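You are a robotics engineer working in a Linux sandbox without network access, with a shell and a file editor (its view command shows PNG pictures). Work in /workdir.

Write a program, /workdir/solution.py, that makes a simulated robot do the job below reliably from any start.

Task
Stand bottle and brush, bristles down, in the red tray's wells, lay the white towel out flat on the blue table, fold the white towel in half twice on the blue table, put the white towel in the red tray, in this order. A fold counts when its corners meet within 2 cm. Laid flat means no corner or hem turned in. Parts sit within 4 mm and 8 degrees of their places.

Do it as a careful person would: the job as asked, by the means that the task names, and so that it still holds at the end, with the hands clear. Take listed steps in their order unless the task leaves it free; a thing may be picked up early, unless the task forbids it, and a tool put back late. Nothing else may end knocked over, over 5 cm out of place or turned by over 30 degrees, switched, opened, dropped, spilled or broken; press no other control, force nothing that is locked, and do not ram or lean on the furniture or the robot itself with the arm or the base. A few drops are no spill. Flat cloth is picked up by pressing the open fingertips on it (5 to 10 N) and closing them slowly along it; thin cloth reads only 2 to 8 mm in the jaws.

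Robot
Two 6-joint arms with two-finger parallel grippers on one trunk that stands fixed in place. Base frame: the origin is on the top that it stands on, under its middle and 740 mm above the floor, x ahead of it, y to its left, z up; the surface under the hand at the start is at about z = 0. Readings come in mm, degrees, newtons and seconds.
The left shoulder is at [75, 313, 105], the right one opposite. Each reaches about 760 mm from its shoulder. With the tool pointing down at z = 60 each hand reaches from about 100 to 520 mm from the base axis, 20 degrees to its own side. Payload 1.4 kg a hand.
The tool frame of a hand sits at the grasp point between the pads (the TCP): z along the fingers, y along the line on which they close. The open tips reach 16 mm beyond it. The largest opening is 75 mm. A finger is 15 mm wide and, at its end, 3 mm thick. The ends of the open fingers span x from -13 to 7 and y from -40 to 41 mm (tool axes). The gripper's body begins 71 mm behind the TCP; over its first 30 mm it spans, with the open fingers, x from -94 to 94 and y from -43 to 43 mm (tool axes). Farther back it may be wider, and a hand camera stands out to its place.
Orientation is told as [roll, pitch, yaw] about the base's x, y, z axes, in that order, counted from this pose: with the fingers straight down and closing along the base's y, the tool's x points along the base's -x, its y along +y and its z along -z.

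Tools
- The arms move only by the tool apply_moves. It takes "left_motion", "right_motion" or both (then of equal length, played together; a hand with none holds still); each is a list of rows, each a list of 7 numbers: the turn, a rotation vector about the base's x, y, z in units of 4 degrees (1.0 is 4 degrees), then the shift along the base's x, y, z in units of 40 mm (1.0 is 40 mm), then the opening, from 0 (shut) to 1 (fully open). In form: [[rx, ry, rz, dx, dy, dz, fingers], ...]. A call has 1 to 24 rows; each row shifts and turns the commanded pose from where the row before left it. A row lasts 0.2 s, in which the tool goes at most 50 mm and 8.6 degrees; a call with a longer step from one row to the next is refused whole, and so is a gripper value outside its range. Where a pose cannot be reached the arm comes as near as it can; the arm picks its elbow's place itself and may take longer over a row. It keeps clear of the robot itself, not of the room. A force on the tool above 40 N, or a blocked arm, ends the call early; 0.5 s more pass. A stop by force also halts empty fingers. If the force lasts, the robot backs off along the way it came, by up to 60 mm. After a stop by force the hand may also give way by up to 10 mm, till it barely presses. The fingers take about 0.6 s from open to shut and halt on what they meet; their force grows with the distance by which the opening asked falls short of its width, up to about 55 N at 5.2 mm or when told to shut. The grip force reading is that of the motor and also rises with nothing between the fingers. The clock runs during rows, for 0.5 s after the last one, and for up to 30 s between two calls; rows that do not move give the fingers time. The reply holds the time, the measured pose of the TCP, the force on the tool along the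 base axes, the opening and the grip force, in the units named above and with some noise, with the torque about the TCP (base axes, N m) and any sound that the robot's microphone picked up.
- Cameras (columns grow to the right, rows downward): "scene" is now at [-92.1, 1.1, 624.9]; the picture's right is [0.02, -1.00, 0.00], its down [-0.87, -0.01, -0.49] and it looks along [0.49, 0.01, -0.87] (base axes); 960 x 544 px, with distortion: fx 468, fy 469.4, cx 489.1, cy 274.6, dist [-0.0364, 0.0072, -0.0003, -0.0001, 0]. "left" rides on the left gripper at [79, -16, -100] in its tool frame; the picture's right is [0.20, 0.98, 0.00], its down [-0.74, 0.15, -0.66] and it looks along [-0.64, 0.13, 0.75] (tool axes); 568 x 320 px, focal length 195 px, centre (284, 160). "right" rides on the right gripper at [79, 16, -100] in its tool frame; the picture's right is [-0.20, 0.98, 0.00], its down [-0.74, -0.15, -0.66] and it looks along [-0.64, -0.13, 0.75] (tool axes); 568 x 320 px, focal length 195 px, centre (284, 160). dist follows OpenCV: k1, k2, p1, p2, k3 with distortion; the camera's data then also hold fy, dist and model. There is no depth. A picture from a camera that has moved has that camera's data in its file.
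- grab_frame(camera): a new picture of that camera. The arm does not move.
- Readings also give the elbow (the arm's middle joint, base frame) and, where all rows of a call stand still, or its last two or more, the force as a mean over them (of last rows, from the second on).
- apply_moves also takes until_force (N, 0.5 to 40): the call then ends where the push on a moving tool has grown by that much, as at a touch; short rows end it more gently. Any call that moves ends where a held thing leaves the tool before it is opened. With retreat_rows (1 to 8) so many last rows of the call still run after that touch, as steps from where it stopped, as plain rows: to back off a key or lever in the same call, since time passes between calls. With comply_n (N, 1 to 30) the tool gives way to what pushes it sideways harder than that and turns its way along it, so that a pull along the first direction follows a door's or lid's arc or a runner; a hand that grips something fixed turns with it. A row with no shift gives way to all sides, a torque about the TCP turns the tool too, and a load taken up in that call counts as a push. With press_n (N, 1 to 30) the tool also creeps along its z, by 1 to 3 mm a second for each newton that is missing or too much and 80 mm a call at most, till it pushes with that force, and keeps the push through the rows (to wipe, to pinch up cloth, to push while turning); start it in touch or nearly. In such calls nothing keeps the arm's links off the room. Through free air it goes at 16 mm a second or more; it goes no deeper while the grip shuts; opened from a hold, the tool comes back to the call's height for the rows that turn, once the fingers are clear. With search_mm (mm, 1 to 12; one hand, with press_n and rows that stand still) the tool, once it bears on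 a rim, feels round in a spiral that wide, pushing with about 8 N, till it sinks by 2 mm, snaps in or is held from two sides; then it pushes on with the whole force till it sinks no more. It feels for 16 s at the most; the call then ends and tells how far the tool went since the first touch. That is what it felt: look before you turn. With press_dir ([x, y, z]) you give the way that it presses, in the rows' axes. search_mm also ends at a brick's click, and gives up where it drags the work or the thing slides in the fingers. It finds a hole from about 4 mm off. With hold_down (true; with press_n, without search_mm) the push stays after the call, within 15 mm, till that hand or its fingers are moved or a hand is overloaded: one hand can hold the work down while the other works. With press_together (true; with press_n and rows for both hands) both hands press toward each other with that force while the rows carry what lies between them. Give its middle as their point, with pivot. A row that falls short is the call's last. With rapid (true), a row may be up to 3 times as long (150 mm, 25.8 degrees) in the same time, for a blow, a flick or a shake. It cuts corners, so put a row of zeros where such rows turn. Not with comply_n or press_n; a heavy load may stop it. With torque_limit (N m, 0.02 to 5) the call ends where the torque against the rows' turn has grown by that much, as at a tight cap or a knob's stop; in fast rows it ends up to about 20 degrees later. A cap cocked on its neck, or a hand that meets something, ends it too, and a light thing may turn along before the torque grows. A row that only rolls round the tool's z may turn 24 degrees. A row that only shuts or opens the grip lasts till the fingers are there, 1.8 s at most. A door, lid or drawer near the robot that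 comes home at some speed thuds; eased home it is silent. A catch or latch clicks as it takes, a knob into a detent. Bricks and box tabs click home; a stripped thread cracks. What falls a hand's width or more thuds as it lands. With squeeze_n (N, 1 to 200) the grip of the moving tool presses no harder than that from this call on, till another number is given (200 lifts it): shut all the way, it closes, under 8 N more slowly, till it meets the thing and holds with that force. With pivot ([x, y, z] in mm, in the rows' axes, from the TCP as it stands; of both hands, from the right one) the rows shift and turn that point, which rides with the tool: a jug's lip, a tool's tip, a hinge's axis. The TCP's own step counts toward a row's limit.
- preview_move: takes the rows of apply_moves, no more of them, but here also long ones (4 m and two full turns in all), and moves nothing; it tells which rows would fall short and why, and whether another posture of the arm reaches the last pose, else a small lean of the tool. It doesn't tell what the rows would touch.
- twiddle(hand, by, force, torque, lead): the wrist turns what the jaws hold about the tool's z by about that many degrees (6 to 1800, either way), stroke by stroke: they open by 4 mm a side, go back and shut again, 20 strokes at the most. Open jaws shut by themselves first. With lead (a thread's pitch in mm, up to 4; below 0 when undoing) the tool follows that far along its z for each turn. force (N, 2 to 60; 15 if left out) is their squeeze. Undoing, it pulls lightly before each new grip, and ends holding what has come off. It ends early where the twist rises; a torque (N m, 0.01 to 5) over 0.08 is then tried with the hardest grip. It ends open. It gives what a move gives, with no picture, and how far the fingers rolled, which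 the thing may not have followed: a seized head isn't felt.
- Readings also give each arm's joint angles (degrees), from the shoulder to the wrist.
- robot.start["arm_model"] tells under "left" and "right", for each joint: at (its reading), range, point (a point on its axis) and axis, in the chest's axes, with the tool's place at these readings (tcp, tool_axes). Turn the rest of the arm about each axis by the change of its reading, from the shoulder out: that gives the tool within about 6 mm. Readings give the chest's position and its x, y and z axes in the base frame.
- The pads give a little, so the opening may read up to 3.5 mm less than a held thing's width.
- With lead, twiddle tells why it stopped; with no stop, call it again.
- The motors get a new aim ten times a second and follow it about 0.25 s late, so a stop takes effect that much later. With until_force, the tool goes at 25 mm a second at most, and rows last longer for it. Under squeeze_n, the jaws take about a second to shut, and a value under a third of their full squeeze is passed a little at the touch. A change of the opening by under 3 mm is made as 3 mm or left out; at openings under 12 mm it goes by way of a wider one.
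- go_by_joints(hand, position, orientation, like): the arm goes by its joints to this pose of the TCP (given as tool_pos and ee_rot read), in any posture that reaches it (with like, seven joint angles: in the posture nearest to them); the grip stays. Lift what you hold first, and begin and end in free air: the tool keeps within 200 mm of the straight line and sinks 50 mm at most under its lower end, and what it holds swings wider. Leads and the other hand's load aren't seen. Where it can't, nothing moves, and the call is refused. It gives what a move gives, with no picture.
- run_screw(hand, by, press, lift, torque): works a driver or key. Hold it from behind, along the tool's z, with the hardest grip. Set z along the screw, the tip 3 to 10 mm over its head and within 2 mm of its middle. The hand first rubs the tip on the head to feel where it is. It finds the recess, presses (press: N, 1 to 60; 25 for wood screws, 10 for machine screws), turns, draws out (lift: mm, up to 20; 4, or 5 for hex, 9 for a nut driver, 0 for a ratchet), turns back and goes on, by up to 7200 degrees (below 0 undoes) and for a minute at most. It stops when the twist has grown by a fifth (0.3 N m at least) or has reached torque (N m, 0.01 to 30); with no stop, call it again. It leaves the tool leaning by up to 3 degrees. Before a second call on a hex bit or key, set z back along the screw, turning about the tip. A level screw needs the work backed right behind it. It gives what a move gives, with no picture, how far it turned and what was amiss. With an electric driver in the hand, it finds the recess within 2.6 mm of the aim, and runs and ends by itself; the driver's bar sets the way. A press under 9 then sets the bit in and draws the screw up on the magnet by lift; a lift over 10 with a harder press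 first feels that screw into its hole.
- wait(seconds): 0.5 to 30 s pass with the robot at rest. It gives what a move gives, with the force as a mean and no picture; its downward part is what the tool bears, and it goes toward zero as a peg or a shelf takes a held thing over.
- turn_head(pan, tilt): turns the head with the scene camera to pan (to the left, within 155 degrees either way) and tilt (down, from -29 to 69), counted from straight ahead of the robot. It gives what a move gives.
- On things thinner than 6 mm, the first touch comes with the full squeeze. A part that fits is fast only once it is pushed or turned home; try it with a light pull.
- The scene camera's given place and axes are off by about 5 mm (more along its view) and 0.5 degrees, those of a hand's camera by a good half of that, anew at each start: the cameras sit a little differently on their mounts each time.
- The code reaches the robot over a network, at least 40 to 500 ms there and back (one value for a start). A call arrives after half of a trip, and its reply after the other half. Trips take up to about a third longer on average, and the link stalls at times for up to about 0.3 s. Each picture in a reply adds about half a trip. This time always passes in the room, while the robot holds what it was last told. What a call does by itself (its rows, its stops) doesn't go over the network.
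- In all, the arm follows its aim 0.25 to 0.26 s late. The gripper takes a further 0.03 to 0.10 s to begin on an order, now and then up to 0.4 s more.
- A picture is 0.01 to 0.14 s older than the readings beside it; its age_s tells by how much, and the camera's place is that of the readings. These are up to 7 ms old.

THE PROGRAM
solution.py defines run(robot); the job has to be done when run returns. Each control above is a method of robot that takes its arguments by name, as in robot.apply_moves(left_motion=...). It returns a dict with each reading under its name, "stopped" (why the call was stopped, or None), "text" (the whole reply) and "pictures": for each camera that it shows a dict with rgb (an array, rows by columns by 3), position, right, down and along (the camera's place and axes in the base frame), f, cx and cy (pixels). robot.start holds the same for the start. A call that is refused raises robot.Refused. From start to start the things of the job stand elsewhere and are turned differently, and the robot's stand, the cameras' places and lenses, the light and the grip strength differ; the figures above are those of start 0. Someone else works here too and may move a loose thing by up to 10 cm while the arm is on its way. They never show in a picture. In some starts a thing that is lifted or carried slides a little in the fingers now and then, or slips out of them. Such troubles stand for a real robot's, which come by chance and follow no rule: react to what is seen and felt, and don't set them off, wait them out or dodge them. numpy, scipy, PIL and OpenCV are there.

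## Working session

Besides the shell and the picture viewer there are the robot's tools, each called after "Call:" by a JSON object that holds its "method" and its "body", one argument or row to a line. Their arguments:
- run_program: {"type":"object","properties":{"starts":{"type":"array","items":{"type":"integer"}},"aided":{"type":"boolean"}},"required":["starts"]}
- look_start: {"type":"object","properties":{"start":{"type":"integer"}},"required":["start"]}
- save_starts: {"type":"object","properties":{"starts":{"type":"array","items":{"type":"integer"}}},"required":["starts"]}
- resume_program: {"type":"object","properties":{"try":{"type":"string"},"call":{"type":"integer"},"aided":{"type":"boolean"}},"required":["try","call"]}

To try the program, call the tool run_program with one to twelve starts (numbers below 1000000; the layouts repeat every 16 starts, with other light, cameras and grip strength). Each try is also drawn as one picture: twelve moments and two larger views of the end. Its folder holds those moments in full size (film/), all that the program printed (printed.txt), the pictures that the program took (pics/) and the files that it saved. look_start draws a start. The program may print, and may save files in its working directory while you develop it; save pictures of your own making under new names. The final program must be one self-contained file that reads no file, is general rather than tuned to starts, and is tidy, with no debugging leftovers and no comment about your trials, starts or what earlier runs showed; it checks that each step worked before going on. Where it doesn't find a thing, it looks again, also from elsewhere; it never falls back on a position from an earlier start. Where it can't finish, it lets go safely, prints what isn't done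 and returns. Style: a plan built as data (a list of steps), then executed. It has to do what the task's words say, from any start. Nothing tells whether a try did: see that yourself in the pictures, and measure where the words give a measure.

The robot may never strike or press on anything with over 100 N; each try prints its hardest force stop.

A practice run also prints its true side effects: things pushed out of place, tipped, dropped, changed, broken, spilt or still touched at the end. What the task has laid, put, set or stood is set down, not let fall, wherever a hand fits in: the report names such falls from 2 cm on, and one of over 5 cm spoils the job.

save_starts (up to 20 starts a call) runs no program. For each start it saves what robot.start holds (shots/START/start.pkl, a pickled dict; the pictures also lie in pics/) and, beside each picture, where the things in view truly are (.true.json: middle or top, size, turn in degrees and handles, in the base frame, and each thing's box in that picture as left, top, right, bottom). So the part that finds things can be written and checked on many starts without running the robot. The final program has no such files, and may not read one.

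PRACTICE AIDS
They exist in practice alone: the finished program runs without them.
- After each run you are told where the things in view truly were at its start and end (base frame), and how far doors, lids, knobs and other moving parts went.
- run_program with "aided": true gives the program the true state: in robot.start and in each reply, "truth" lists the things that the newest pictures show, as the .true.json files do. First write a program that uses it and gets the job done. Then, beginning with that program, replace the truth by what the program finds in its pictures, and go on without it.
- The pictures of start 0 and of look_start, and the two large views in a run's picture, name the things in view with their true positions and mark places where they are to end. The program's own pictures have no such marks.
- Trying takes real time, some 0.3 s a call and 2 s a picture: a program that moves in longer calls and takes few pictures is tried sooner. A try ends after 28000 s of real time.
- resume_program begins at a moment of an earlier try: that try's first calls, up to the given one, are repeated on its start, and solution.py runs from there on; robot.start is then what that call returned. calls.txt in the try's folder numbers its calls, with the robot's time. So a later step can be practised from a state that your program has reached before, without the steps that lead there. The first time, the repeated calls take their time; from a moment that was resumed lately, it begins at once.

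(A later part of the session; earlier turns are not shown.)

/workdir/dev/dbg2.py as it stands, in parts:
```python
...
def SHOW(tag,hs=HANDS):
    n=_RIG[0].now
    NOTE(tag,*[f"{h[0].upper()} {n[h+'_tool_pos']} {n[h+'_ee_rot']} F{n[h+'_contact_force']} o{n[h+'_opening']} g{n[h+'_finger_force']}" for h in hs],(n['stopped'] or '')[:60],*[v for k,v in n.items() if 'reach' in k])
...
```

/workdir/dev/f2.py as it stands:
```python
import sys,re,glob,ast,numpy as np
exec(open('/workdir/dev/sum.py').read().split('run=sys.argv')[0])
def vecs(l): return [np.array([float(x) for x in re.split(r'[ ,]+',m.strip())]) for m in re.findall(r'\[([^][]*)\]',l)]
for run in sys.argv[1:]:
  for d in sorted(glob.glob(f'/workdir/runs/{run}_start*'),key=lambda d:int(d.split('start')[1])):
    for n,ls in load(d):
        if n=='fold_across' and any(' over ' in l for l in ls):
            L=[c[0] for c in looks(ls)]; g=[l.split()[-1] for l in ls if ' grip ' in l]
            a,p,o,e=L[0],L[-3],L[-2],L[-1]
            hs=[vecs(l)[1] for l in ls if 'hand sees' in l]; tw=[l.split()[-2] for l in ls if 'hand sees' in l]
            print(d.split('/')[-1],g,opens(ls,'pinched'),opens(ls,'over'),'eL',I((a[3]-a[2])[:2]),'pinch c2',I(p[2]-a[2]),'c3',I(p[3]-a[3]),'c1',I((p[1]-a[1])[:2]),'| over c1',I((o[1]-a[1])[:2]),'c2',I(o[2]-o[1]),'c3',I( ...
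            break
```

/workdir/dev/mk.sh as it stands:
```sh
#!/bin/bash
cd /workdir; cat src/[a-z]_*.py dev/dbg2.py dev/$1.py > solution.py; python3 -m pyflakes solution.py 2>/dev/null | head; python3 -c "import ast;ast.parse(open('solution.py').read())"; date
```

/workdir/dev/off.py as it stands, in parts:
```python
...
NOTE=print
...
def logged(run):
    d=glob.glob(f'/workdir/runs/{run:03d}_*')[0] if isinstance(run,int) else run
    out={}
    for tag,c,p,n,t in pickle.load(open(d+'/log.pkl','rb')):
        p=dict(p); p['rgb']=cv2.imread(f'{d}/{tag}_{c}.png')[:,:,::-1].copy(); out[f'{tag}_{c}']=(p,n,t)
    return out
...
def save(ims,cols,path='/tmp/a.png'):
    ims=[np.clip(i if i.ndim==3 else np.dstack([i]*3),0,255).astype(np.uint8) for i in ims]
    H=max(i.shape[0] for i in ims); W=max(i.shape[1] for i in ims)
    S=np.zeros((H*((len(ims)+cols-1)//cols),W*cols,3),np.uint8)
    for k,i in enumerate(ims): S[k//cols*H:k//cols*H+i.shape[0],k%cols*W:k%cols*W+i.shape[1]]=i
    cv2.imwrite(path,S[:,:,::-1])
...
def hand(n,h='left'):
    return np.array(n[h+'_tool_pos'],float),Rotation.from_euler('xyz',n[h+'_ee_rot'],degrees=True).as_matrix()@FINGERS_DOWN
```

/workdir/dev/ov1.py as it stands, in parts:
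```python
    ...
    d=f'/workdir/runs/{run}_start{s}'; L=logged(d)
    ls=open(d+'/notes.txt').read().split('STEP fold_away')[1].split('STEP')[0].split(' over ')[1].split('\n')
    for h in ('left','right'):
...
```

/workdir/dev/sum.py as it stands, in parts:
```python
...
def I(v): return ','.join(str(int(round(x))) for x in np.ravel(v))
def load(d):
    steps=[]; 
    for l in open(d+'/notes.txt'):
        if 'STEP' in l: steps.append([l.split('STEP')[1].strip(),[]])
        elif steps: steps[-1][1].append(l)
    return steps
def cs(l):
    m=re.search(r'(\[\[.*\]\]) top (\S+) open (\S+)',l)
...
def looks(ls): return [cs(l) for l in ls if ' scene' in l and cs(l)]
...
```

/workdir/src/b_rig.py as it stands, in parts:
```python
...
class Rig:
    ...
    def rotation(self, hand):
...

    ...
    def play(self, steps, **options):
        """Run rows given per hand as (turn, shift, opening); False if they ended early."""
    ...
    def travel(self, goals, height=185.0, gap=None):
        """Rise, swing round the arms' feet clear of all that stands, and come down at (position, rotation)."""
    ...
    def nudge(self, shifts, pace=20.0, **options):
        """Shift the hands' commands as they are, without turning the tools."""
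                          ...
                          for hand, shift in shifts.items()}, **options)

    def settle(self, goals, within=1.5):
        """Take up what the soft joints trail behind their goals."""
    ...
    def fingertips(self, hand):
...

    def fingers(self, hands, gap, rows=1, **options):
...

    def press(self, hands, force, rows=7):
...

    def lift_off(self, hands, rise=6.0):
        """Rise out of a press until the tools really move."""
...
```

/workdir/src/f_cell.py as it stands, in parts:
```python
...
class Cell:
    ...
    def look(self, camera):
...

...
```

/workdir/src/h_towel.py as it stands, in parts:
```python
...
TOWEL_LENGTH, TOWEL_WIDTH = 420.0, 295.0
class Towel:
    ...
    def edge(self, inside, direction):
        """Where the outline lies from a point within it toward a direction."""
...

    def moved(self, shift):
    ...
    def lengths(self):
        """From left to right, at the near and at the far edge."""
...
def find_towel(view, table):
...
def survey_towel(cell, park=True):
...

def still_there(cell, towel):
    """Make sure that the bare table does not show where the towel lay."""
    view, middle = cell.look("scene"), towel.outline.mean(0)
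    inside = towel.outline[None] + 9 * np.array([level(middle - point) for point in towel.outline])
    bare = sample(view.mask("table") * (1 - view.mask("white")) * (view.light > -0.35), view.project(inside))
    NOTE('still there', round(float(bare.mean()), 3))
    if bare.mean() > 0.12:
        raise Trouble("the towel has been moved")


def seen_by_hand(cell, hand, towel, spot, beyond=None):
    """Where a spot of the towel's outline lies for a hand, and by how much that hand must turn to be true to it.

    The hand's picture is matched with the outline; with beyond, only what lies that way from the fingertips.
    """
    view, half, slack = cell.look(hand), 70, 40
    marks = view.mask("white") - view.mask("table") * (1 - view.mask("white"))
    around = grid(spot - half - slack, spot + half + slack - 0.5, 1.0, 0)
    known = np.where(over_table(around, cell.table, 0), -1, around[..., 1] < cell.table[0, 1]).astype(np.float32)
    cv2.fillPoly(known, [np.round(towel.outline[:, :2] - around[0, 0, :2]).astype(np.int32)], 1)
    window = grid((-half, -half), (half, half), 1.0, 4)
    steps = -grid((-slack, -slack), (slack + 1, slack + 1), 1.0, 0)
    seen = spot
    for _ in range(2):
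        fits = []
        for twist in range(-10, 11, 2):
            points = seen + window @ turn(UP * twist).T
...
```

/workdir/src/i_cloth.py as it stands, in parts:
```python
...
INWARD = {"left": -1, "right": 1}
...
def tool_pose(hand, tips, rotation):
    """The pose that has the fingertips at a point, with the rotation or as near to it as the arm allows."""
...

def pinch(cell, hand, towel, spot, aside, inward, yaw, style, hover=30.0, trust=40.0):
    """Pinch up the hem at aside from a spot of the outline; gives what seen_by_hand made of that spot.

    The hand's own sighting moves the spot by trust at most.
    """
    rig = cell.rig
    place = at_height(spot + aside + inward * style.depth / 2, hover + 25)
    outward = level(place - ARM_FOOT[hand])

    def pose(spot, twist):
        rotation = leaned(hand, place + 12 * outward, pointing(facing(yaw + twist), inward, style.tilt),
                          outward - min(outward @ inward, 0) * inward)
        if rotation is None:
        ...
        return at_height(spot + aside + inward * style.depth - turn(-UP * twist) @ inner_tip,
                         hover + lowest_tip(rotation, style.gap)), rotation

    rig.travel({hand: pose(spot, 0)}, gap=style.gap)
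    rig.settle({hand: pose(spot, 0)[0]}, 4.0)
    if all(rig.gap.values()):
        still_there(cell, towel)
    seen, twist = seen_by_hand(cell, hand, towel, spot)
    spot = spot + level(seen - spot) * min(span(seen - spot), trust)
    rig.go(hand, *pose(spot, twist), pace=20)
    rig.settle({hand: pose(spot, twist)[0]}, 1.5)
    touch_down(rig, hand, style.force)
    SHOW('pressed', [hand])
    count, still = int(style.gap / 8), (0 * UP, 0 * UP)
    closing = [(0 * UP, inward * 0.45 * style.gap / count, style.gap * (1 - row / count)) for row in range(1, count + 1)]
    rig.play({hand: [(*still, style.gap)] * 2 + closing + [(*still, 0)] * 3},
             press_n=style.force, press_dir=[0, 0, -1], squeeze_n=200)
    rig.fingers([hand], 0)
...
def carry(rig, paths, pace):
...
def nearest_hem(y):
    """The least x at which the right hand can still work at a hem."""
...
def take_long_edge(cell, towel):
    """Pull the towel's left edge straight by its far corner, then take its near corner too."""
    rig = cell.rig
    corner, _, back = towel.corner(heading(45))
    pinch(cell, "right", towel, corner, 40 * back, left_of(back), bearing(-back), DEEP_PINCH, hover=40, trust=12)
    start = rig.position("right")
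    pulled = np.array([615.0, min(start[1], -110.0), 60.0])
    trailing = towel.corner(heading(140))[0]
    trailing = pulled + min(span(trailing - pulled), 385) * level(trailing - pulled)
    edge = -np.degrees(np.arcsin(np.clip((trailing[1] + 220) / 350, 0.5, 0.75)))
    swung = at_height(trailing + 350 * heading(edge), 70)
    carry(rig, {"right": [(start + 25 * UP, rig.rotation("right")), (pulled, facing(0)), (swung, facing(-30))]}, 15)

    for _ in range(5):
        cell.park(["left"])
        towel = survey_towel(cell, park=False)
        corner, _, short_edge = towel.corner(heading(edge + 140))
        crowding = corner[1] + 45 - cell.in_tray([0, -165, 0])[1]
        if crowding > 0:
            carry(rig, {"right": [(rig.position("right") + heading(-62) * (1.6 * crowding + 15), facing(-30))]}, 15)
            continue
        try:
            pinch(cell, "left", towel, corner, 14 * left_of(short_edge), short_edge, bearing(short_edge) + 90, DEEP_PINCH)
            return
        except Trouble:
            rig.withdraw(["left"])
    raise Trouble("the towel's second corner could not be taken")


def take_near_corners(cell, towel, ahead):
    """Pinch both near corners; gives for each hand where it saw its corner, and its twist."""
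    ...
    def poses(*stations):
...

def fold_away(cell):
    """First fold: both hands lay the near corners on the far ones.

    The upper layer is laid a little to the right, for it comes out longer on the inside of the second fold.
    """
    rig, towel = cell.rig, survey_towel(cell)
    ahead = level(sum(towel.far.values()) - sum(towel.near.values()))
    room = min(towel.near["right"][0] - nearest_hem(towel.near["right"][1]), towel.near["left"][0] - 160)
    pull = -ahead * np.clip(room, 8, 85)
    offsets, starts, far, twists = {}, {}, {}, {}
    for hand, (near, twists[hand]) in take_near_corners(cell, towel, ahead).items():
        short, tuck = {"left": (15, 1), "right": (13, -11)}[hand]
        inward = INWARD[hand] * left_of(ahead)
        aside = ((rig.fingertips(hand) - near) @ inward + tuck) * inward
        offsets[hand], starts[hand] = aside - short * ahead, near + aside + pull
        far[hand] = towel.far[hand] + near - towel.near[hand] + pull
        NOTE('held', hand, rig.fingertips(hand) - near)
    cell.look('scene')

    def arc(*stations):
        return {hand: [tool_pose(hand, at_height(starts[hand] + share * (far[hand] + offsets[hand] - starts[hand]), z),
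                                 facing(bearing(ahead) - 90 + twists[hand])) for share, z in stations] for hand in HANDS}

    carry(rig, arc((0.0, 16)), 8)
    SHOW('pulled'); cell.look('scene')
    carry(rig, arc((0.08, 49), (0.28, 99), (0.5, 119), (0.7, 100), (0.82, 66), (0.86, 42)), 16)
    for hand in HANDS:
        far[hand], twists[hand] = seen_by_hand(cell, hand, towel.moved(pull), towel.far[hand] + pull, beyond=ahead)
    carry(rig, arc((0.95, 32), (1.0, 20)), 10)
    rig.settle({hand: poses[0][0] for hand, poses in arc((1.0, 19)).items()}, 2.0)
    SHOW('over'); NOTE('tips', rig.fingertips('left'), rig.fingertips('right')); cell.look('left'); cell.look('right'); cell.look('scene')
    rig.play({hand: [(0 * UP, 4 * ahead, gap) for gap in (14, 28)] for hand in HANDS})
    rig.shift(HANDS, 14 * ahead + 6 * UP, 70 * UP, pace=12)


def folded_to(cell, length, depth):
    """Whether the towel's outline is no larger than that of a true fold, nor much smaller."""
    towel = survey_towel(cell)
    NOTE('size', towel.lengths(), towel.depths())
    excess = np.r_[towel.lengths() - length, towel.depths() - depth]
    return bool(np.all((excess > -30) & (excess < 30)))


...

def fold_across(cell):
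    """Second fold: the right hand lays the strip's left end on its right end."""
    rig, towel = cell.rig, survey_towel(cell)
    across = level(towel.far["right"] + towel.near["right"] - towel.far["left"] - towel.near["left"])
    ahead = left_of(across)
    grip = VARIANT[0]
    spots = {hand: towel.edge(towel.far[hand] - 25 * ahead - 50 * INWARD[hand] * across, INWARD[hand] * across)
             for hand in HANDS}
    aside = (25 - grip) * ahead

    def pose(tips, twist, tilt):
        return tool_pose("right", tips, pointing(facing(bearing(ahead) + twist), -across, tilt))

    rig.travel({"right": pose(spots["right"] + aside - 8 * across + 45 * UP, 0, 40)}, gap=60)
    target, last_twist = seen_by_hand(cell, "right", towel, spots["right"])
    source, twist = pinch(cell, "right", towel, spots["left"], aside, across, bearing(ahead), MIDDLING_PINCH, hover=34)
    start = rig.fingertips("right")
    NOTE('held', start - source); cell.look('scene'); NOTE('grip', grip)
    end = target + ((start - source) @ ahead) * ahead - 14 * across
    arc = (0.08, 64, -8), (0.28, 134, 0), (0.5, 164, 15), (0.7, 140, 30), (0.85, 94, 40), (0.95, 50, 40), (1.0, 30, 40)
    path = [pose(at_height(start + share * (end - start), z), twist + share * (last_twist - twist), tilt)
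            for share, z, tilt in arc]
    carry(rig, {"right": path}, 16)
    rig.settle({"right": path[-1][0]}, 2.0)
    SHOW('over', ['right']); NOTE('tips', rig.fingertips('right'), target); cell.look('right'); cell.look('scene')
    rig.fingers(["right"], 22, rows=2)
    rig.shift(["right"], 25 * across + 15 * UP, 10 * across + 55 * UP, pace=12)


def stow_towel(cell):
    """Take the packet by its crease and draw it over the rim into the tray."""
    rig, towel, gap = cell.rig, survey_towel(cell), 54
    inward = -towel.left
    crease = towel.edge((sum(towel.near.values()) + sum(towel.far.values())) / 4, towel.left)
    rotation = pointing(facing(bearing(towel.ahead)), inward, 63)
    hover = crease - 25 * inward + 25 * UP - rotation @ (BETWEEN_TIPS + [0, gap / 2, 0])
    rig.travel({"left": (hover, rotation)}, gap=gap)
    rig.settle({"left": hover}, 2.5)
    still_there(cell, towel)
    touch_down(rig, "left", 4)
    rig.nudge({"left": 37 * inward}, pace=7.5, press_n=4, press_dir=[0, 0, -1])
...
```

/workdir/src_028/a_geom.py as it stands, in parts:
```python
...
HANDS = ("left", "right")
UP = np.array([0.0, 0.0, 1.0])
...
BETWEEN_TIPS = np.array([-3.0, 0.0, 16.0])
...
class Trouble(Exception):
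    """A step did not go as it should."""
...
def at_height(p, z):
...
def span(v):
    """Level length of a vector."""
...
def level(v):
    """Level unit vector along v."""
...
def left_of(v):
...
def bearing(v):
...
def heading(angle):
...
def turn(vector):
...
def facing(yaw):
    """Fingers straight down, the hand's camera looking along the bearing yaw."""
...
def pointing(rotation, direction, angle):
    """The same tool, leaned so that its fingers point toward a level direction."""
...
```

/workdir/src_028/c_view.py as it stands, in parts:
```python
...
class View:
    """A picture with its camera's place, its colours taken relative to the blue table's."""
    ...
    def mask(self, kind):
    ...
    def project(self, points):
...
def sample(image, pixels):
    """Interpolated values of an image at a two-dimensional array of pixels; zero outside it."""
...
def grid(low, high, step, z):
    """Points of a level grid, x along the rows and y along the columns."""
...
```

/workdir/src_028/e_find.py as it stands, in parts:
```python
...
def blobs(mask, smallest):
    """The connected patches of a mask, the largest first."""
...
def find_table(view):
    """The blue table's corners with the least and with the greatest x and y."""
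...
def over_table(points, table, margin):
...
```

View /tmp/a.png

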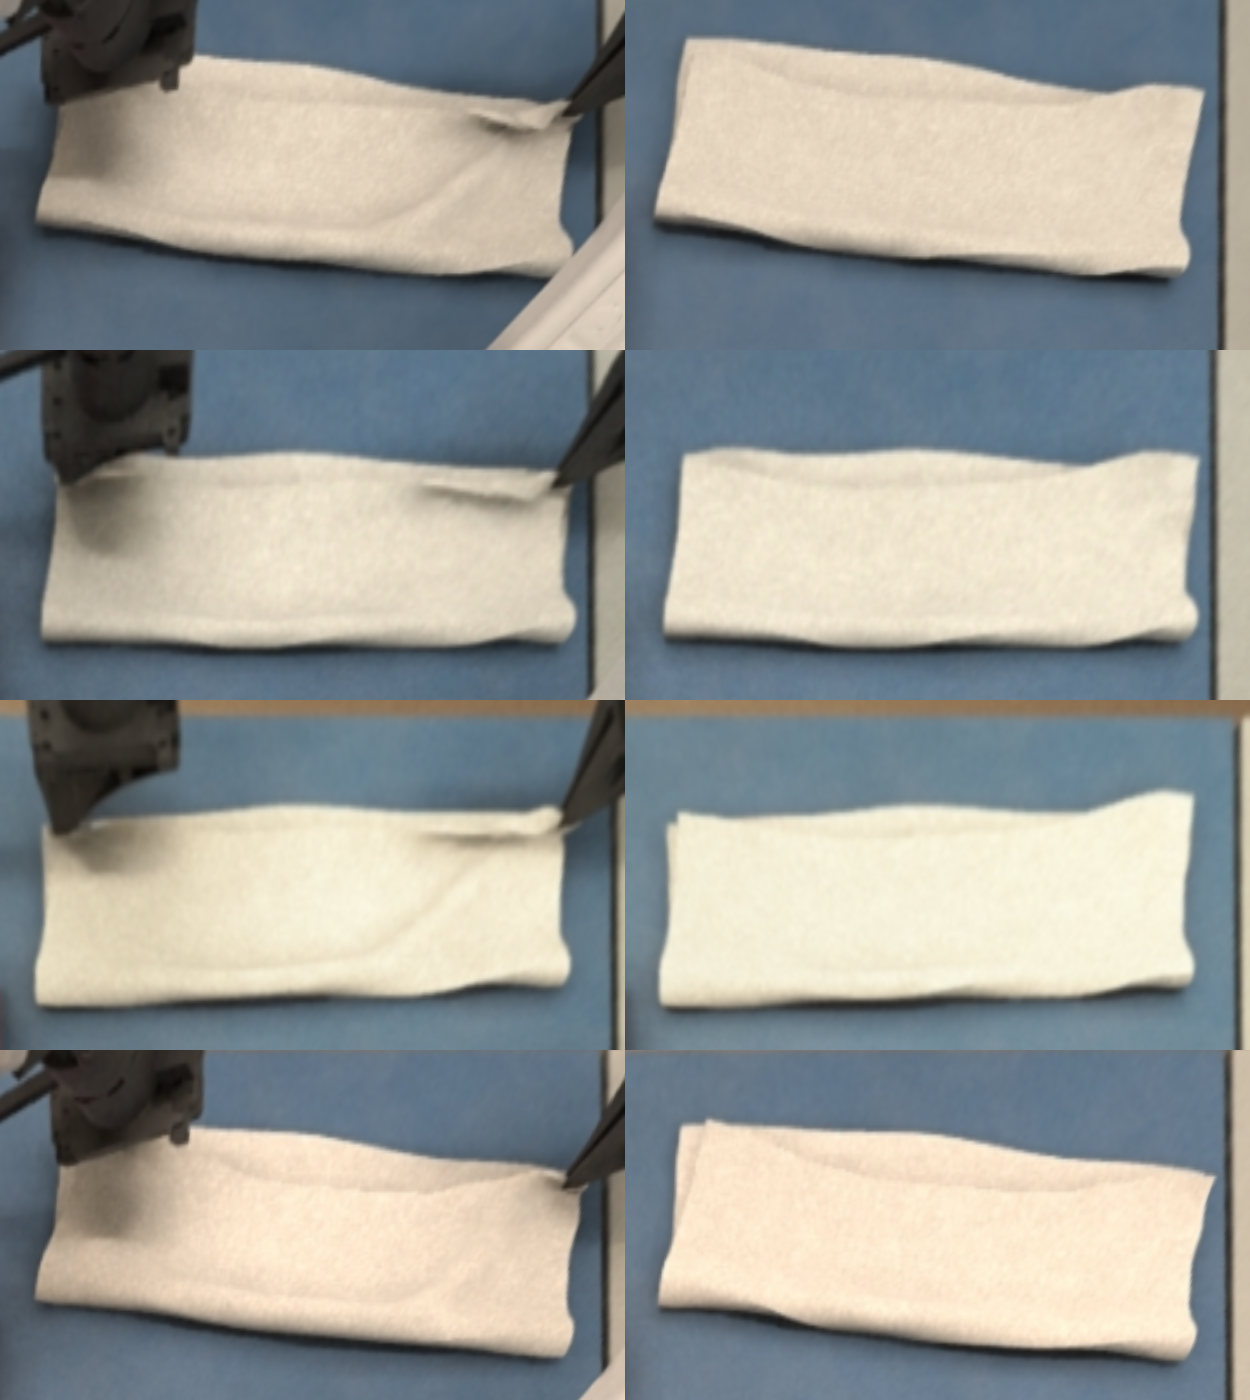

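```bash
cd /workdir && cat > dev/f1.py <<'E'
import sys,re,glob,ast,numpy as np
exec(open('/workdir/dev/f2.py').read().split('for run in')[0])
for run in sys.argv[1:]:
  for d in sorted(glob.glob(f'/workdir/runs/{run}_start*'),key=lambda d:int(d.split('start')[1])):
    for n,ls in load(d):
        if n=='fold_away' and any(' over ' in l for l in ls):
            L=[c[0] for c in looks(ls)]; a,p,u,o,e=L[0],L[-4],L[-3],L[-2],L[-1]
            k=[i for i,l in enumerate(ls) if 'pulled' in l][0]; k2=[i for i,l in enumerate(ls) if ' over ' in l][0]
            S=[cs(l)[0] for l in ls[k+2:k2] if ' look ' in l and ' left' in l]
            if not S: continue
            out=d.split('/')[-1][3:].replace('_start','').rjust(2)
            for h,b,t in (('L',2,3),('R',1,0)):
                out+=f" {h}: bot pinch {I((p-a)[b,:2])} arc {I((S[0]-u)[b,:2])} last {I((o-S[0])[b,:2])} top "+' '.join(I(s[t]-s[b]) for s in S)+f" over {I(o[t]-o[b])} => {I((e[t]-e[b])[:2])} |"
            print(out); break
E
python3 dev/f1.py 029; cat src/c_view.py src/a_geom.py | sed -n 1,200p
```

```text
 0 L: bot pinch -4,8 arc -1,0 last 6,1 top -55,-12,39 over -14,-9,14 => 1,-6 | R: bot pinch -8,-6 arc 1,0 last 6,1 top -45,-3,47 over -16,-7,15 => -6,-4 |
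 1 L: bot pinch -4,7 arc -2,0 last 0,1 top -65,1,47 over -20,-2,18 => -8,-9 | R: bot pinch -7,-4 arc 0,0 last 9,0 top -46,1,42 over -19,-5,10 => -6,-3 |
 4 L: bot pinch 15,0 arc 211,-6 last 54,-5 top 65,-1,-33 over 21,1,-10 => 7,5 | R: bot pinch 15,8 arc 235,-8 last 41,-3 top 53,-2,-51 over 29,-2,-16 => 16,2 |
 6 L: bot pinch -7,4 arc -2,0 last 4,0 top -62,2,40 over -15,-1,13 => 1,-6 | R: bot pinch -3,-1 arc 1,0 last 5,2 top -50,2,47 over -19,-4,15 => -9,-3 |
 8 L: bot pinch 0,0 arc -6,0 last 29,-11 top -69,7,31 over -35,4,9 => -15,-4 | R: bot pinch -18,-7 arc 5,0 last 6,1 top -39,9,47 over -13,5,17 => 4,7 |
 9 L: bot pinch -2,3 arc -9,1 last 14,-3 top -60,3,44 over -27,6,16 => -13,1 | R: bot pinch -17,-7 arc 2,1 last 10,3 top -35,4,46 over -17,6,14 => 1,7 |
11 L: bot pinch -4,4 arc -5,1 last 28,-8 top -69,0,31 over -24,-10,9 => -6,-18 | R: bot pinch -6,-2 arc 3,1 last 6,1 top -45,5,45 over -18,2,14 => -14,3 |
14 L: bot pinch 0,0 arc -4,2 last 1,1 top -68,3,43 over -15,-3,14 => -1,-7 | R: bot pinch 0,0 arc -4,2 last 12,1 top -47,1,45 over -25,-6,16 => -13,-4 |
15 L: bot pinch -8,5 arc -3,0 last 1,1 top -54,2,40 over -14,-5,15 => 0,-9 | R: bot pinch -4,-1 arc -3,1 last 6,1 top -46,0,48 over -14,-6,24 => 11,3 |
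# ---------------------------------------------------------------- pictures

class View:
    """A picture with its camera's place, its colours taken relative to the blue table's."""

    def __init__(self, picture, shift=0.0):
        self.rgb = cv2.GaussianBlur(np.asarray(picture["rgb"], np.float32), (0, 0), 0.6)
        self.origin = np.array(picture["position"], float) + shift
        self.axes = np.array([picture["right"], picture["down"], picture["along"]], float)
        self.focal = np.array([picture["f"], picture.get("fy", picture["f"])], float)
        self.centre = np.array([picture["cx"], picture["cy"]], float) - 0.5
        self.distortion = np.array(picture.get("dist", np.zeros(5)), float)

        logs = np.log(self.rgb + 4)
        smooth = cv2.blur(logs, (7, 7)).reshape(-1, 3)
        smooth = smooth[(smooth[:, 1] > 3.6) & (smooth[:, 2] - smooth[:, 1] > -0.1)]
        blueness = smooth[:, 2] - smooth[:, 0]
        table = smooth[blueness > max(np.percentile(blueness, 95) - 0.15, 0.1)] if len(smooth) else smooth
        logs -= np.median(table, 0) if len(table) > 500 else np.float32([4.62, 4.79, 4.92])
        self.red, self.light, self.blue = logs[..., 0] - logs[..., 1], logs[..., 1], logs[..., 2] - logs[..., 1]
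        self.colour = np.dstack([self.red, self.blue, 0.4 * self.light])

    def mask(self, kind):
        red, blue, light = self.red, self.blue, self.light
        if kind == "table":
            found = (abs(red - blue) < 0.2) & (abs(red + blue) < 0.25) & (light > -0.9)
        elif kind == "white":
            found = (red - blue > 0.18) & (red - blue < 0.62) & (red > 0) & (red < 0.33) & (light > -0.35)
        elif kind == "red":
            found = (red > 0.6) & (red + blue > 0.25)
        elif kind == "green":
            found = (red < -0.15) & (blue < -0.3)
        else:
            found = (red > 0.25) & (blue < -0.35) & (red + blue < 0.25)
        return found.astype(np.float32)

    def project(self, points):
        local = (np.asarray(points, float) - self.origin) @ self.axes.T
        depth = np.maximum(local[..., 2], 1.0)
        x, y = local[..., 0] / depth, local[..., 1] / depth
        k1, k2, p1, p2, k3 = self.distortion
        r2 = np.minimum(x * x + y * y, 3.0)
        gain = 1 + r2 * (k1 + r2 * (k2 + r2 * k3))
        bent = [x * gain + 2 * p1 * x * y + p2 * (r2 + 2 * x * x), y * gain + 2 * p2 * x * y + p1 * (r2 + 2 * y * y)]
        return np.stack(bent, -1) * self.focal + self.centre

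    def on_plane(self, pixels, z):
        flat = (np.asarray(pixels, float) - self.centre) / self.focal
        straight = cv2.undistortPoints(flat.reshape(-1, 1, 2), np.eye(3), self.distortion).reshape(flat.shape)
        rays = straight @ self.axes[:2] + self.axes[2]
        return self.origin + rays * (z - self.origin[2]) / np.minimum(rays[..., 2:], -1e-3)

    def shows(self, pixels, margin):
        return np.all((pixels > margin) & (pixels < np.array(self.rgb.shape[1::-1]) - margin), -1)


def sample(image, pixels):
    """Interpolated values of an image at a two-dimensional array of pixels; zero outside it."""
    pixels = np.clip(pixels, -1e4, 1e4).astype(np.float32)
    return cv2.remap(image, pixels[..., 0], pixels[..., 1], cv2.INTER_LINEAR)


def grid(low, high, step, z):
    """Points of a level grid, x along the rows and y along the columns."""
    x, y = np.meshgrid(np.arange(low[0], high[0], step), np.arange(low[1], high[1], step))
    return np.dstack([x, y, np.full(x.shape, float(z))])


from collections import namedtuple

import cv2
import numpy as np
from scipy.optimize import least_squares
from scipy.spatial.transform import Rotation

# All lengths are in mm and all angles in degrees, in the robot's base frame.

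HANDS = ("left", "right")
UP = np.array([0.0, 0.0, 1.0])
FINGERS_DOWN = np.diag([-1.0, 1.0, -1.0])
FULL_OPENING = 75.0
BETWEEN_TIPS = np.array([-3.0, 0.0, 16.0])
ARM_FOOT = {"left": np.array([60.0, 300.0, 0.0]), "right": np.array([60.0, -300.0, 0.0])}


class Trouble(Exception):
    """A step did not go as it should."""


# ---------------------------------------------------------------- geometry

def at_height(p, z):
    return np.array([p[0], p[1], z], float)


def span(v):
    """Level length of a vector."""
    return float(np.hypot(v[0], v[1]))


def level(v):
    """Level unit vector along v."""
    return at_height(v, 0) / max(span(v), 1e-9)


def left_of(v):
    return np.array([-v[1], v[0], 0.0])


def bearing(v):
    return float(np.degrees(np.arctan2(v[1], v[0])))


def heading(angle):
    return np.array([np.cos(np.radians(angle)), np.sin(np.radians(angle)), 0.0])


def wrapped(angle, period=360.0):
    return (angle + period / 2) % period - period / 2


def turn(vector):
    return Rotation.from_rotvec(vector, degrees=True).as_matrix()


def turn_between(start, end):
    return Rotation.from_matrix(end @ start.T).as_rotvec(degrees=True)


def facing(yaw):
    """Fingers straight down, the hand's camera looking along the bearing yaw."""
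    return turn(UP * yaw) @ FINGERS_DOWN


def yaw_of(rotation):
    return bearing(rotation[:, 1]) - 90


def pointing(rotation, direction, angle):
    """The same tool, leaned so that its fingers point toward a level direction."""
    return turn(-left_of(level(direction)) * angle) @ rotation


def aligning(start, end):
    """The smallest rotation that takes one unit vector to another."""
    axis = np.cross(start, end)
    return turn(axis / max(np.linalg.norm(axis), 1e-9) * np.degrees(np.arccos(np.clip(start @ end, -1, 1))))


def joint_angles(hand, position, rotation):
    """The six joint angles for a tool pose, or None where the arm is too short."""
    upper, fore = 264.0, 252.3
    tool_x, tool_z = rotation[:, 0], rotation[:, 2]
    knuckle = position - 44.7 * tool_x - 166.0 * tool_z - ARM_FOOT[hand]
    out = level(knuckle)
    pitch = np.arctan2(tool_z @ out, tool_z[2]) % (2 * np.pi)
    wrist = span(knuckle) - 20.0 - 74.1 * np.sin(pitch), knuckle[2] - 105.0 - 74.1 * np.cos(pitch)
    stretch = np.hypot(*wrist)
    if not 60.0 < stretch < 498.0:
        return None
    shoulder = np.arctan2(*wrist) - np.arccos((stretch**2 + upper**2 - fore**2) / (2 * stretch * upper))
    elbow = np.arccos((stretch**2 - upper**2 - fore**2) / (2 * upper * fore)) + np.radians(13.77)
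    hinge = np.sin(pitch) * UP - np.cos(pitch) * out
    roll = np.arctan2(np.cross(hinge, tool_x) @ tool_z, -hinge @ tool_x)
    swing = np.arccos(np.clip(-tool_z @ left_of(out), -1, 1))
    return np.degrees([-np.arctan2(out[1], out[0]), shoulder, elbow, pitch - shoulder - elbow, swing, roll])


def reaches(hand, position, rotation):
    angles = joint_angles(hand, position, rotation)
    return angles is not None and bool(np.all(angles > [-140, -80, 5, -82, 10, -114])
                                       and np.all(angles < [165, 110, 168, 82, 170, 114]))


def leaned(hand, position, rotation, direction=None):
    """The rotation with the least lean (away from the arm's foot, unless told) that reaches, or None."""
    direction = position - ARM_FOOT[hand] if direction is None else direction
    options = (pointing(rotation, direction, angle) for angle in range(80))
    return next((option for option in options if reaches(hand, position, option)), None)


def within_reach(hand, position, rotation):
    """A rotation near the wanted one with which the hand gets to a position."""
    outward = position - ARM_FOOT[hand]
    easing = turn_between(rotation, pointing(facing(bearing(outward)), outward, 25))
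    for share in np.linspace(0, 1, 11):
        found = leaned(hand, position, turn(share * easing) @ rotation)
        if found is not None:
            return found
    raise Trouble(f"the {hand} hand cannot reach {np.round(position)}")
```

```bash
cd /workdir && for r in 027 028; do for d in runs/${r}_start*; do python3 - $d <<'E'
import sys
d=sys.argv[1]; sys.argv=sys.argv[:1]
exec(open('/workdir/dev/f2.py').read().split('for run in')[0])
ls=open(d+'/notes.txt').read().split('\n')
k=[i for i,l in enumerate(ls) if ' over L' in l]
if k:
    k=k[0]; v=vecs(ls[k]); nxt=[cs(l)[0] for l in ls[k:] if cs(l)]; prv=[cs(l)[0] for l in ls[:k] if cs(l)][-1]
    o=nxt[0]; pr=[vecs(l) for l in ls[:k] if 'pressed L' in l][-1]
    print(d[5:],'lean',I(v[1][:2]),'pos',I(v[0]),'L over',I(o[3]-o[2]),'drag',I((o-prv)[2,:2]),'pressed',I(pr[0]),I(pr[1][:2]))
E
done; done; grep -h 'pressed' runs/029_start*/notes.txt | awk '{print $2,$3,$4,$5,$6,$7,$8,$9,$13}' | grep -E 'o3[12]' | head -20
```

```text
027_start0 lean 14,-11 pos 475,-19,33 L over -22,-4,16 drag 12,2 pressed 239,-27,23 8,0
027_start11 lean 31,-28 pos 500,-106,35 L over -11,-15,6 drag 14,-7 pressed 285,-101,26 9,-2
027_start14 lean 8,-7 pos 466,11,34 L over -28,0,21 drag 13,-2 pressed 213,6,18 8,-1
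027_start15 lean 0,0 pos 462,84,36 L over -20,-4,15 drag 5,2 pressed 230,71,21 8,0
027_start2 lean 14,-11 pos 475,-19,35 L over -21,7,19 drag -1,2 pressed 242,-15,22 8,-1
027_start3 lean 16,-14 pos 472,-41,32 L over -19,-3,11 drag 3,-2 pressed 224,-36,21 8,-1
027_start5 lean 22,-19 pos 479,-89,30 L over -24,7,10 drag 5,-3 pressed 242,-79,22 8,0
027_start7 lean 37,-40 pos 486,-175,33 L over -46,-8,9 drag 41,-20 pressed 238,-160,28 13,-12
027_start8 lean 32,-28 pos 490,-129,29 L over -10,-9,13 drag -2,3 pressed 270,-126,26 14,-9
pressed L [192.4, -36.1, 23.3] [9.8, -0.1, -89.1] o32.3
pressed R [214.4, -415.6, 18.9] [9.6, -0.4, -85.3] o32.3
pressed L [214.8, -0.6, 16.1] [9.7, -1.7, -86.4] o31.7
pressed R [204.9, -397.9, 19.1] [10.1, -0.4, -90.4] o31.9
pressed L [224.6, -77.3, 24.9] [9.8, -0.1, -92.5] o32.3
pressed R [213.6, -448.8, 19.8] [10.2, 0.5, -94.6] o32.5
pressed L [246.4, 20.7, 17.6] [9.8, -1.0, -89.6] o32.0
pressed R [253.4, -349.8, 16.4] [10.0, 0.4, -91.2] o32.0
pressed L [242.9, 89.5, 21.4] [9.7, -0.4, -88.2] o31.9
pressed R [257.9, -306.3, 22.9] [9.7, 0.6, -95.1] o32.3
pressed L [174.9, -35.2, 20.7] [9.7, -0.4, -88.9] o32.4
pressed R [182.0, -428.8, 20.4] [10.1, -1.0, -88.3] o32.4
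pressed L [200.3, -35.1, 20.4] [9.8, -1.0, -87.6] o32.1
pressed R [212.8, -430.7, 20.0] [9.7, -0.4, -89.0] o32.4
pressed L [220.2, -11.8, 22.6] [9.9, -0.4, -94.0] o31.7
pressed R [207.3, -395.0, 19.3] [9.6, 0.6, -94.1] o32.3
pressed L [225.0, -111.8, 23.9] [10.9, -2.3, -94.9] o32.1
pressed R [211.4, -510.3, 23.7] [9.7, 1.1, -100.6] o32.4
pressed L [218.2, -12.5, 23.0] [10.0, 0.4, -92.1] o31.7
pressed R [207.5, -428.6, 21.0] [9.8, 0.0, -92.1] o32.3
```

```bash
cd /workdir && cat > /tmp/v.py <<'E'
exec(open('dev/off.py').read())
exec(open('/workdir/dev/f2.py').read().split('for run in')[0])
run='029'; ims=[]
def corner_seen(view,guess,diagonal):
    points=grid(guess-30,guess+30,0.5,4)
    white=(sample(view.mask('white'),view.project(points))>0.5).astype(np.uint8)
    labels=cv2.connectedComponents(cv2.morphologyEx(white,cv2.MORPH_OPEN,np.ones((3,3))))[1]
    near=labels[(np.linalg.norm(points[...,:2]-(guess-12*diagonal)[:2],axis=2)<10)&(labels>0)]
    own=points[labels==np.bincount(near).argmax()]
    return own[np.argmax(own@diagonal)],points,labels
for s in (0,1,6,8,9,11,14,15):
    d=f'/workdir/runs/{run}_start{s}'; LG=logged(d)
    ls=[l for n,l in load(d) if n=='fold_away'][0]
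    L=[c[0] for c in looks(ls)]; o,e=L[-2],L[-1]
    out=f'{s:2d}'
    for k,(h,b,t) in enumerate((('left',2,3),('right',1,0))):
        tag=[l.split()[2]+'_'+h for l in ls if ' look ' in l and ' '+h in l][-1]
        p,n,_=LG[tag]; v=View(p); P,R=hand(n,h); tips=P+R@BETWEEN_TIPS
        diag=heading(45*(1-2*k)); guess=tips+[15,(22,-3)[k],0]
        c,points,lab=corner_seen(v,guess,diag)
        held=vecs([l for l in ls if 'held '+h in l][0])[0]
        out+=f" {h[0]}: tips-corner {I((tips-c)[:2]):8} -held.y {(tips-c)[1]-held[1]:4.0f} over {I((o[t]-o[b])[:2]):8} end {I((e[t]-e[b])[:2]):8}|"
        im=np.dstack([sample(v.rgb[...,j],v.project(points)) for j in range(3)]); u=((c-points[0,0])*2).astype(int); cv2.circle(im,(int(u[0]),int(u[1])),2,(255,0,0),-1); ims.append(im)
    print(out)
d='/workdir/runs/029_start7'; LG=logged(d); ls=open(d+'/notes.txt').read().split('\n'); k=[i for i,l in enumerate(ls) if 'still there' in l][0]
im=LG[ls[k-1].split()[2]+'_scene'][0]['rgb'][150:510,480:960]
save(ims,4,'/tmp/b.png'); save([cv2.imread('/tmp/b.png')[:,:,::-1],im],2)
E
python3 /tmp/v.py
```

```text
 0 l: tips-corner -14,-23  -held.y   -8 over -14,-9   end 1,-6    | r: tips-corner -16,5    -held.y  -11 over -16,-7   end -6,-4   |
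 1 l: tips-corner -19,-13  -held.y   -4 over -20,-2   end -8,-9   | r: tips-corner -16,9    -held.y   -7 over -19,-5   end -6,-3   |
 6 l: tips-corner -16,-12  -held.y   -0 over -15,-1   end 1,-6    | r: tips-corner -18,7    -held.y   -5 over -19,-4   end -9,-3   |
 8 l: tips-corner -42,-3   -held.y   16 over -35,4    end -15,-4  | r: tips-corner -12,15   -held.y   -1 over -13,5    end 4,7     |
 9 l: tips-corner -27,-11  -held.y    4 over -27,6    end -13,1   | r: tips-corner -17,18   -held.y   -2 over -17,6    end 1,7     |
11 l: tips-corner -35,-12  -held.y    2 over -24,-10  end -6,-18  | r: tips-corner -16,13   -held.y    2 over -18,2    end -14,3   |
14 l: tips-corner -14,-20  -held.y   -2 over -15,-3   end -1,-7   | r: tips-corner -24,8    -held.y   -4 over -25,-6   end -13,-4  |
15 l: tips-corner -16,-20  -held.y   -4 over -14,-5   end 0,-9    | r: tips-corner -16,8    -held.y   -7 over -14,-6   end 11,3    |
```

View /tmp/a.png

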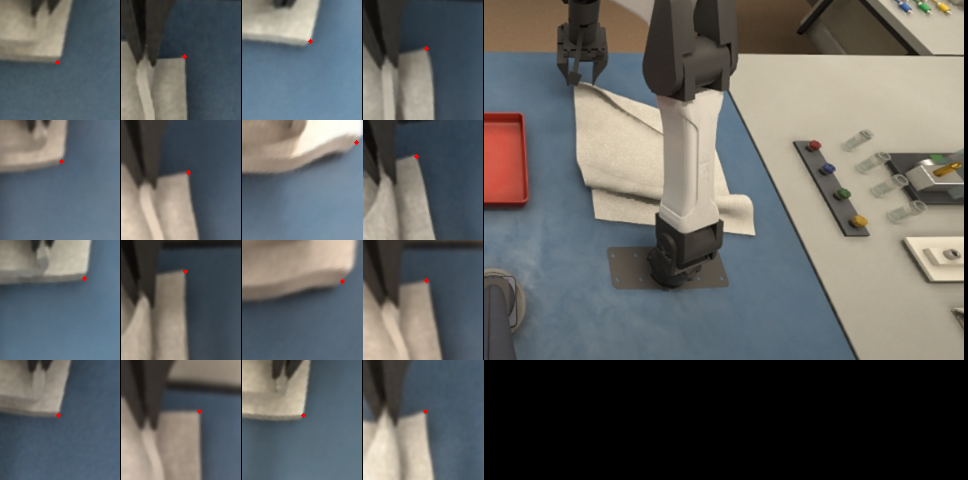

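```bash
cd /workdir && rm -rf src_029 && cp -r src src_029 && grep -n -A6 'def over_table\|def blobs' src/*.py && python3 - <<'E'
import re
p='src/h_towel.py'; s=open(p).read()
a=s.index('def still_there'); b=s.index('def seen_by_hand')
s=s[:a]+'''def still_there(cell, towel):
    """Make sure that the bare table does not show where the towel lay."""
    view, ways = cell.look("scene"), np.roll(towel.outline, -12, 0) - np.roll(towel.outline, 12, 0)
    inside = towel.outline[None] - 9 * np.array([left_of(level(way)) for way in ways])
    bare = sample(view.mask("table") * (1 - view.mask("white")) * (view.light > -0.35), view.project(inside))
    NOTE('still there', round(float(bare.mean()), 3))
    if bare.mean() > 0.12:
        raise Trouble("the towel has been moved")


def corner_seen(cell, hand, guess, diagonal, sag):
    """The corner near a guess that points along a diagonal, for a hand that hangs lower than it reads by sag."""
    view, points = cell.look(hand), grid(guess - 50, guess + 50, 0.5, 4 + sag)
    white = (sample(view.mask("white"), view.project(points)) > 0.5).astype(np.uint8)
    within = np.linalg.norm((points - guess + 30 * diagonal)[..., :2], axis=2) < 20
    patches = blobs(cv2.morphologyEx(white, cv2.MORPH_OPEN, np.ones((3, 3))), 400)
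    if not patches:
        return guess
    cloth = points[max(patches, key=lambda patch: (patch & within).sum())]
    corner = at_height(cloth[np.argmax(cloth @ diagonal)], 0)
    NOTE('corner', hand, guess, corner - guess)
    return corner if abs(corner - guess).max() < 45 else guess


'''+s[b:]
s=s.replace('''known = np.where(over_table(around, cell.table, 0), -1, around[..., 1] < cell.table[0, 1]).astype(np.float32)''',
'''known = np.where(over_table(around, cell.table, 4), -1, around[..., 1] < cell.table[0, 1] - 14).astype(np.float32)''')
open(p,'w').write(s)

p='src/i_cloth.py'; s=open(p).read()
s=s.replace('''hover=30.0, trust=40.0):
    """Pinch up the hem at aside from a spot of the outline; gives what seen_by_hand made of that spot.

    The hand's own sighting moves the spot by trust at most.
''','''hover=30.0, trust=(40, 40)):
    """Pinch up the hem at aside from a spot of the outline; gives what seen_by_hand made of that spot.

    The hand's own sighting moves the spot by trust at most, along the hem and across it.
''')
s=s.replace('''    spot = spot + level(seen - spot) * min(span(seen - spot), trust)
''','''    spot = spot + sum(way * np.clip((seen - spot) @ way, -most, most) for way, most in zip((left_of(inward), inward), trust))
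''')
s=s.replace("hover=40, trust=12)","hover=40, trust=(10, 10))")
a=s.index('def fold_away'); b=s.index('def folded_to')
s=s[:a]+'''def fold_away(cell):
    """First fold: both hands lay the near corners on the far ones.

    They stop short by the lip that unrolls from the fingers. The upper layer is laid a little to the right,
    for it comes out longer on the inside of the second fold.
    """
    rig, towel = cell.rig, survey_towel(cell)
    ahead = level(sum(towel.far.values()) - sum(towel.near.values()))
    inward = {hand: INWARD[hand] * left_of(ahead) for hand in HANDS}
    offsets = {"left": 19 * inward["left"] - 14 * ahead, "right": 9 * inward["right"] - 11 * ahead}
    room = min(towel.near["right"][0] - nearest_hem(towel.near["right"][1]), towel.near["left"][0] - 160)
    pull = -ahead * np.clip(room, 8, 85)
    starts, far, twists, sags = {}, {}, {}, dict.fromkeys(HANDS, 0.0)
    for hand, (near, twists[hand]) in take_near_corners(cell, towel, ahead).items():
        starts[hand] = near + (offsets[hand] @ inward[hand]) * inward[hand] + pull
        far[hand] = towel.far[hand] + near - towel.near[hand] + pull
        NOTE('held', hand, rig.fingertips(hand) - near)
    cell.look('scene')

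    def arc(*stations):
        return {hand: [tool_pose(hand, at_height(starts[hand] + share * (far[hand] + offsets[hand] - starts[hand]), z + sags[hand]),
                                 facing(bearing(ahead) - 90 + twists[hand])) for share, z in stations] for hand in HANDS}

    def sight():
        for hand in HANDS:
            far[hand] = corner_seen(cell, hand, far[hand], level(ahead - inward[hand]), sags[hand])

    def close_in(share, z):
        carry(rig, arc((share, z)), 10)
        rig.settle({hand: poses[0][0] for hand, poses in arc((share, z)).items()}, 2.0)

    carry(rig, arc((0.0, 16)), 8)
    SHOW('pulled'); cell.look('scene')
    carry(rig, arc((0.08, 45), (0.28, 88), (0.5, 103), (0.7, 84), (0.8, 58), (0.86, 44)), 16)
    sight()
    close_in(0.965, 30)
    if rig.rotation("left")[2, 2] > -0.95:
        rig.nudge({"left": -12 * UP}, pace=6)
        rig.press(["left"], 2)
        sags["left"] = float(np.clip(rig.fingertips("left")[2] - 7, -5, 18))
        NOTE('sag', sags['left'])
        rig.lift_off(["left"], 10)
    sight()
    close_in(1.0, 20)
    SHOW('over'); NOTE('tips', rig.fingertips('left'), rig.fingertips('right')); cell.look('left'); cell.look('right'); cell.look('scene')
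    rig.play({hand: [(0 * UP, 4 * ahead, gap) for gap in (14, 28)] for hand in HANDS})
    rig.shift(HANDS, 14 * ahead + 6 * UP, 70 * UP, pace=12)


'''+s[b:]
a=s.index('def fold_across'); b=s.index('def stow_towel')
s=s[:a]+'''def fold_across(cell):
    """Second fold: the right hand lays the strip's left end on its right end, crease on crease."""
    rig, towel = cell.rig, survey_towel(cell)
    if towel.lengths().min() < 0.85 * TOWEL_LENGTH:
        raise Trouble("the towel does not lie as a strip")
    across = level(towel.far["right"] + towel.near["right"] - towel.far["left"] - towel.near["left"])
    ahead, grip = left_of(across), 70
    marks, middles = {}, {}
    for hand, outward in (("left", -across), ("right", across)):
        crease = towel.edge(towel.near[hand] + 40 * ahead - 35 * outward, -ahead)
        marks[hand], middles[hand] = (towel.edge(crease + depth * ahead, outward) for depth in (20, grip))

    def pose(tips, twist, tilt):
        return tool_pose("right", tips, pointing(facing(bearing(ahead) + twist), -across, tilt))

    def sight(end, tilt):
        rig.travel({"right": pose(marks[end] + 10 * ahead + 42 * UP, 0, tilt)}, gap=MIDDLING_PINCH.gap)
        seen, twist = seen_by_hand(cell, "right", towel, marks[end])
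        return seen + turn(-UP * twist) @ (middles[end] - marks[end]) - middles[end], twist

    error, last_twist = sight("right", 40)
    target = middles["right"] + error
    error = sight("left", -MIDDLING_PINCH.tilt)[0]
    source, twist = pinch(cell, "right", towel.moved(error), middles["left"] + error, 0 * UP, across, bearing(ahead),
                          MIDDLING_PINCH, hover=34, trust=(0, 20))
    start = rig.fingertips("right")
    NOTE('held', start - source); cell.look('scene'); NOTE('grip', grip)

    def arc(*stations):
        return {"right": [pose(at_height(start + share * (target - 14 * across - start), z),
                               twist + share * (last_twist - twist), tilt) for share, z, tilt in stations]}

    carry(rig, arc((0.08, 64, -8), (0.28, 134, 0), (0.5, 164, 15), (0.7, 140, 30), (0.85, 94, 40), (0.94, 52, 40)), 16)
    SHOW('short', ['right']); cell.look('scene')
    shift = target - middles["right"]
    seen = seen_by_hand(cell, "right", towel.moved(shift), marks["right"] + shift + 15 * ahead, beyond=across)[0]
    target = target + np.clip((seen - marks["right"] - shift) @ across, -20, 20) * across
    carry(rig, arc((1.0, 30, 40)), 10)
    rig.settle({"right": arc((1.0, 30, 40))["right"][0][0]}, 2.0)
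    SHOW('over', ['right']); NOTE('tips', rig.fingertips('right'), target); cell.look('right'); cell.look('scene')
    rig.fingers(["right"], 22, rows=2)
    rig.shift(["right"], 25 * across + 15 * UP, 10 * across + 55 * UP, pace=12)


'''+s[b:]
open(p,'w').write(s)
E
cat > /tmp/v.py <<'E'
exec(open('dev/off.py').read())
class C: pass
d='/workdir/runs/029_start7'; LG=logged(d); ls=open(d+'/notes.txt').read().split('\n'); k=[i for i,l in enumerate(ls) if 'still there' in l][0]
v=View(LG[ls[k-1].split()[2]+'_scene'][0]); v0=View(LG[ls[k-2].split()[2]+'_scene'][0]); c=C(); c.look=lambda n:v
tw=find_towel(v0,find_table(v0))
for sh in ([0,0,0],[10,0,0],[20,0,0],[0,20,0],[0,-40,0]):
    try: still_there(c,tw.moved(np.array(sh)))
    except Trouble as t: print(t)
bare=v.mask("table")*(1-v.mask("white"))*(v.light>-0.35)
im=v.rgb.copy(); im[bare>0]=im[bare>0]*.5+[0,100,0]
for q in v.project(tw.outline).astype(int): im[q[1],q[0]]=(255,0,0)
save([im[180:420,520:780]],1)
E
python3 /tmp/v.py; bash dev/mk.sh p4
```

```text
src/e_find.py:8:def blobs(mask, smallest):
src/e_find.py-9-    """The connected patches of a mask, the largest first."""
src/e_find.py-10-    _, labels, stats, _ = cv2.connectedComponentsWithStats(mask.astype(np.uint8))
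src/e_find.py-11-    return [labels == i + 1 for i in np.argsort(-stats[1:, 4]) if stats[i + 1, 4] >= smallest]
src/e_find.py-12-
src/e_find.py-13-
src/e_find.py-14-def camera_offset(view, position, rotation, opening):
--
src/e_find.py:42:def over_table(points, table, margin):
src/e_find.py-43-    return np.all((points[..., :2] > table[0] + margin) & (points[..., :2] < table[1] - margin), -1)
src/e_find.py-44-
src/e_find.py-45-
src/e_find.py-46-def find_tray(view):
src/e_find.py-47-    """The tray's place and its turn about the upright, from the scene camera."""
src/e_find.py-48-    fits = []
still there 0.16
the towel has been moved
still there 0.18
the towel has been moved
still there 0.262
the towel has been moved
still there 0.291
the towel has been moved
still there 0.305
the towel has been moved
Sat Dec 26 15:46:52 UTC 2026
```

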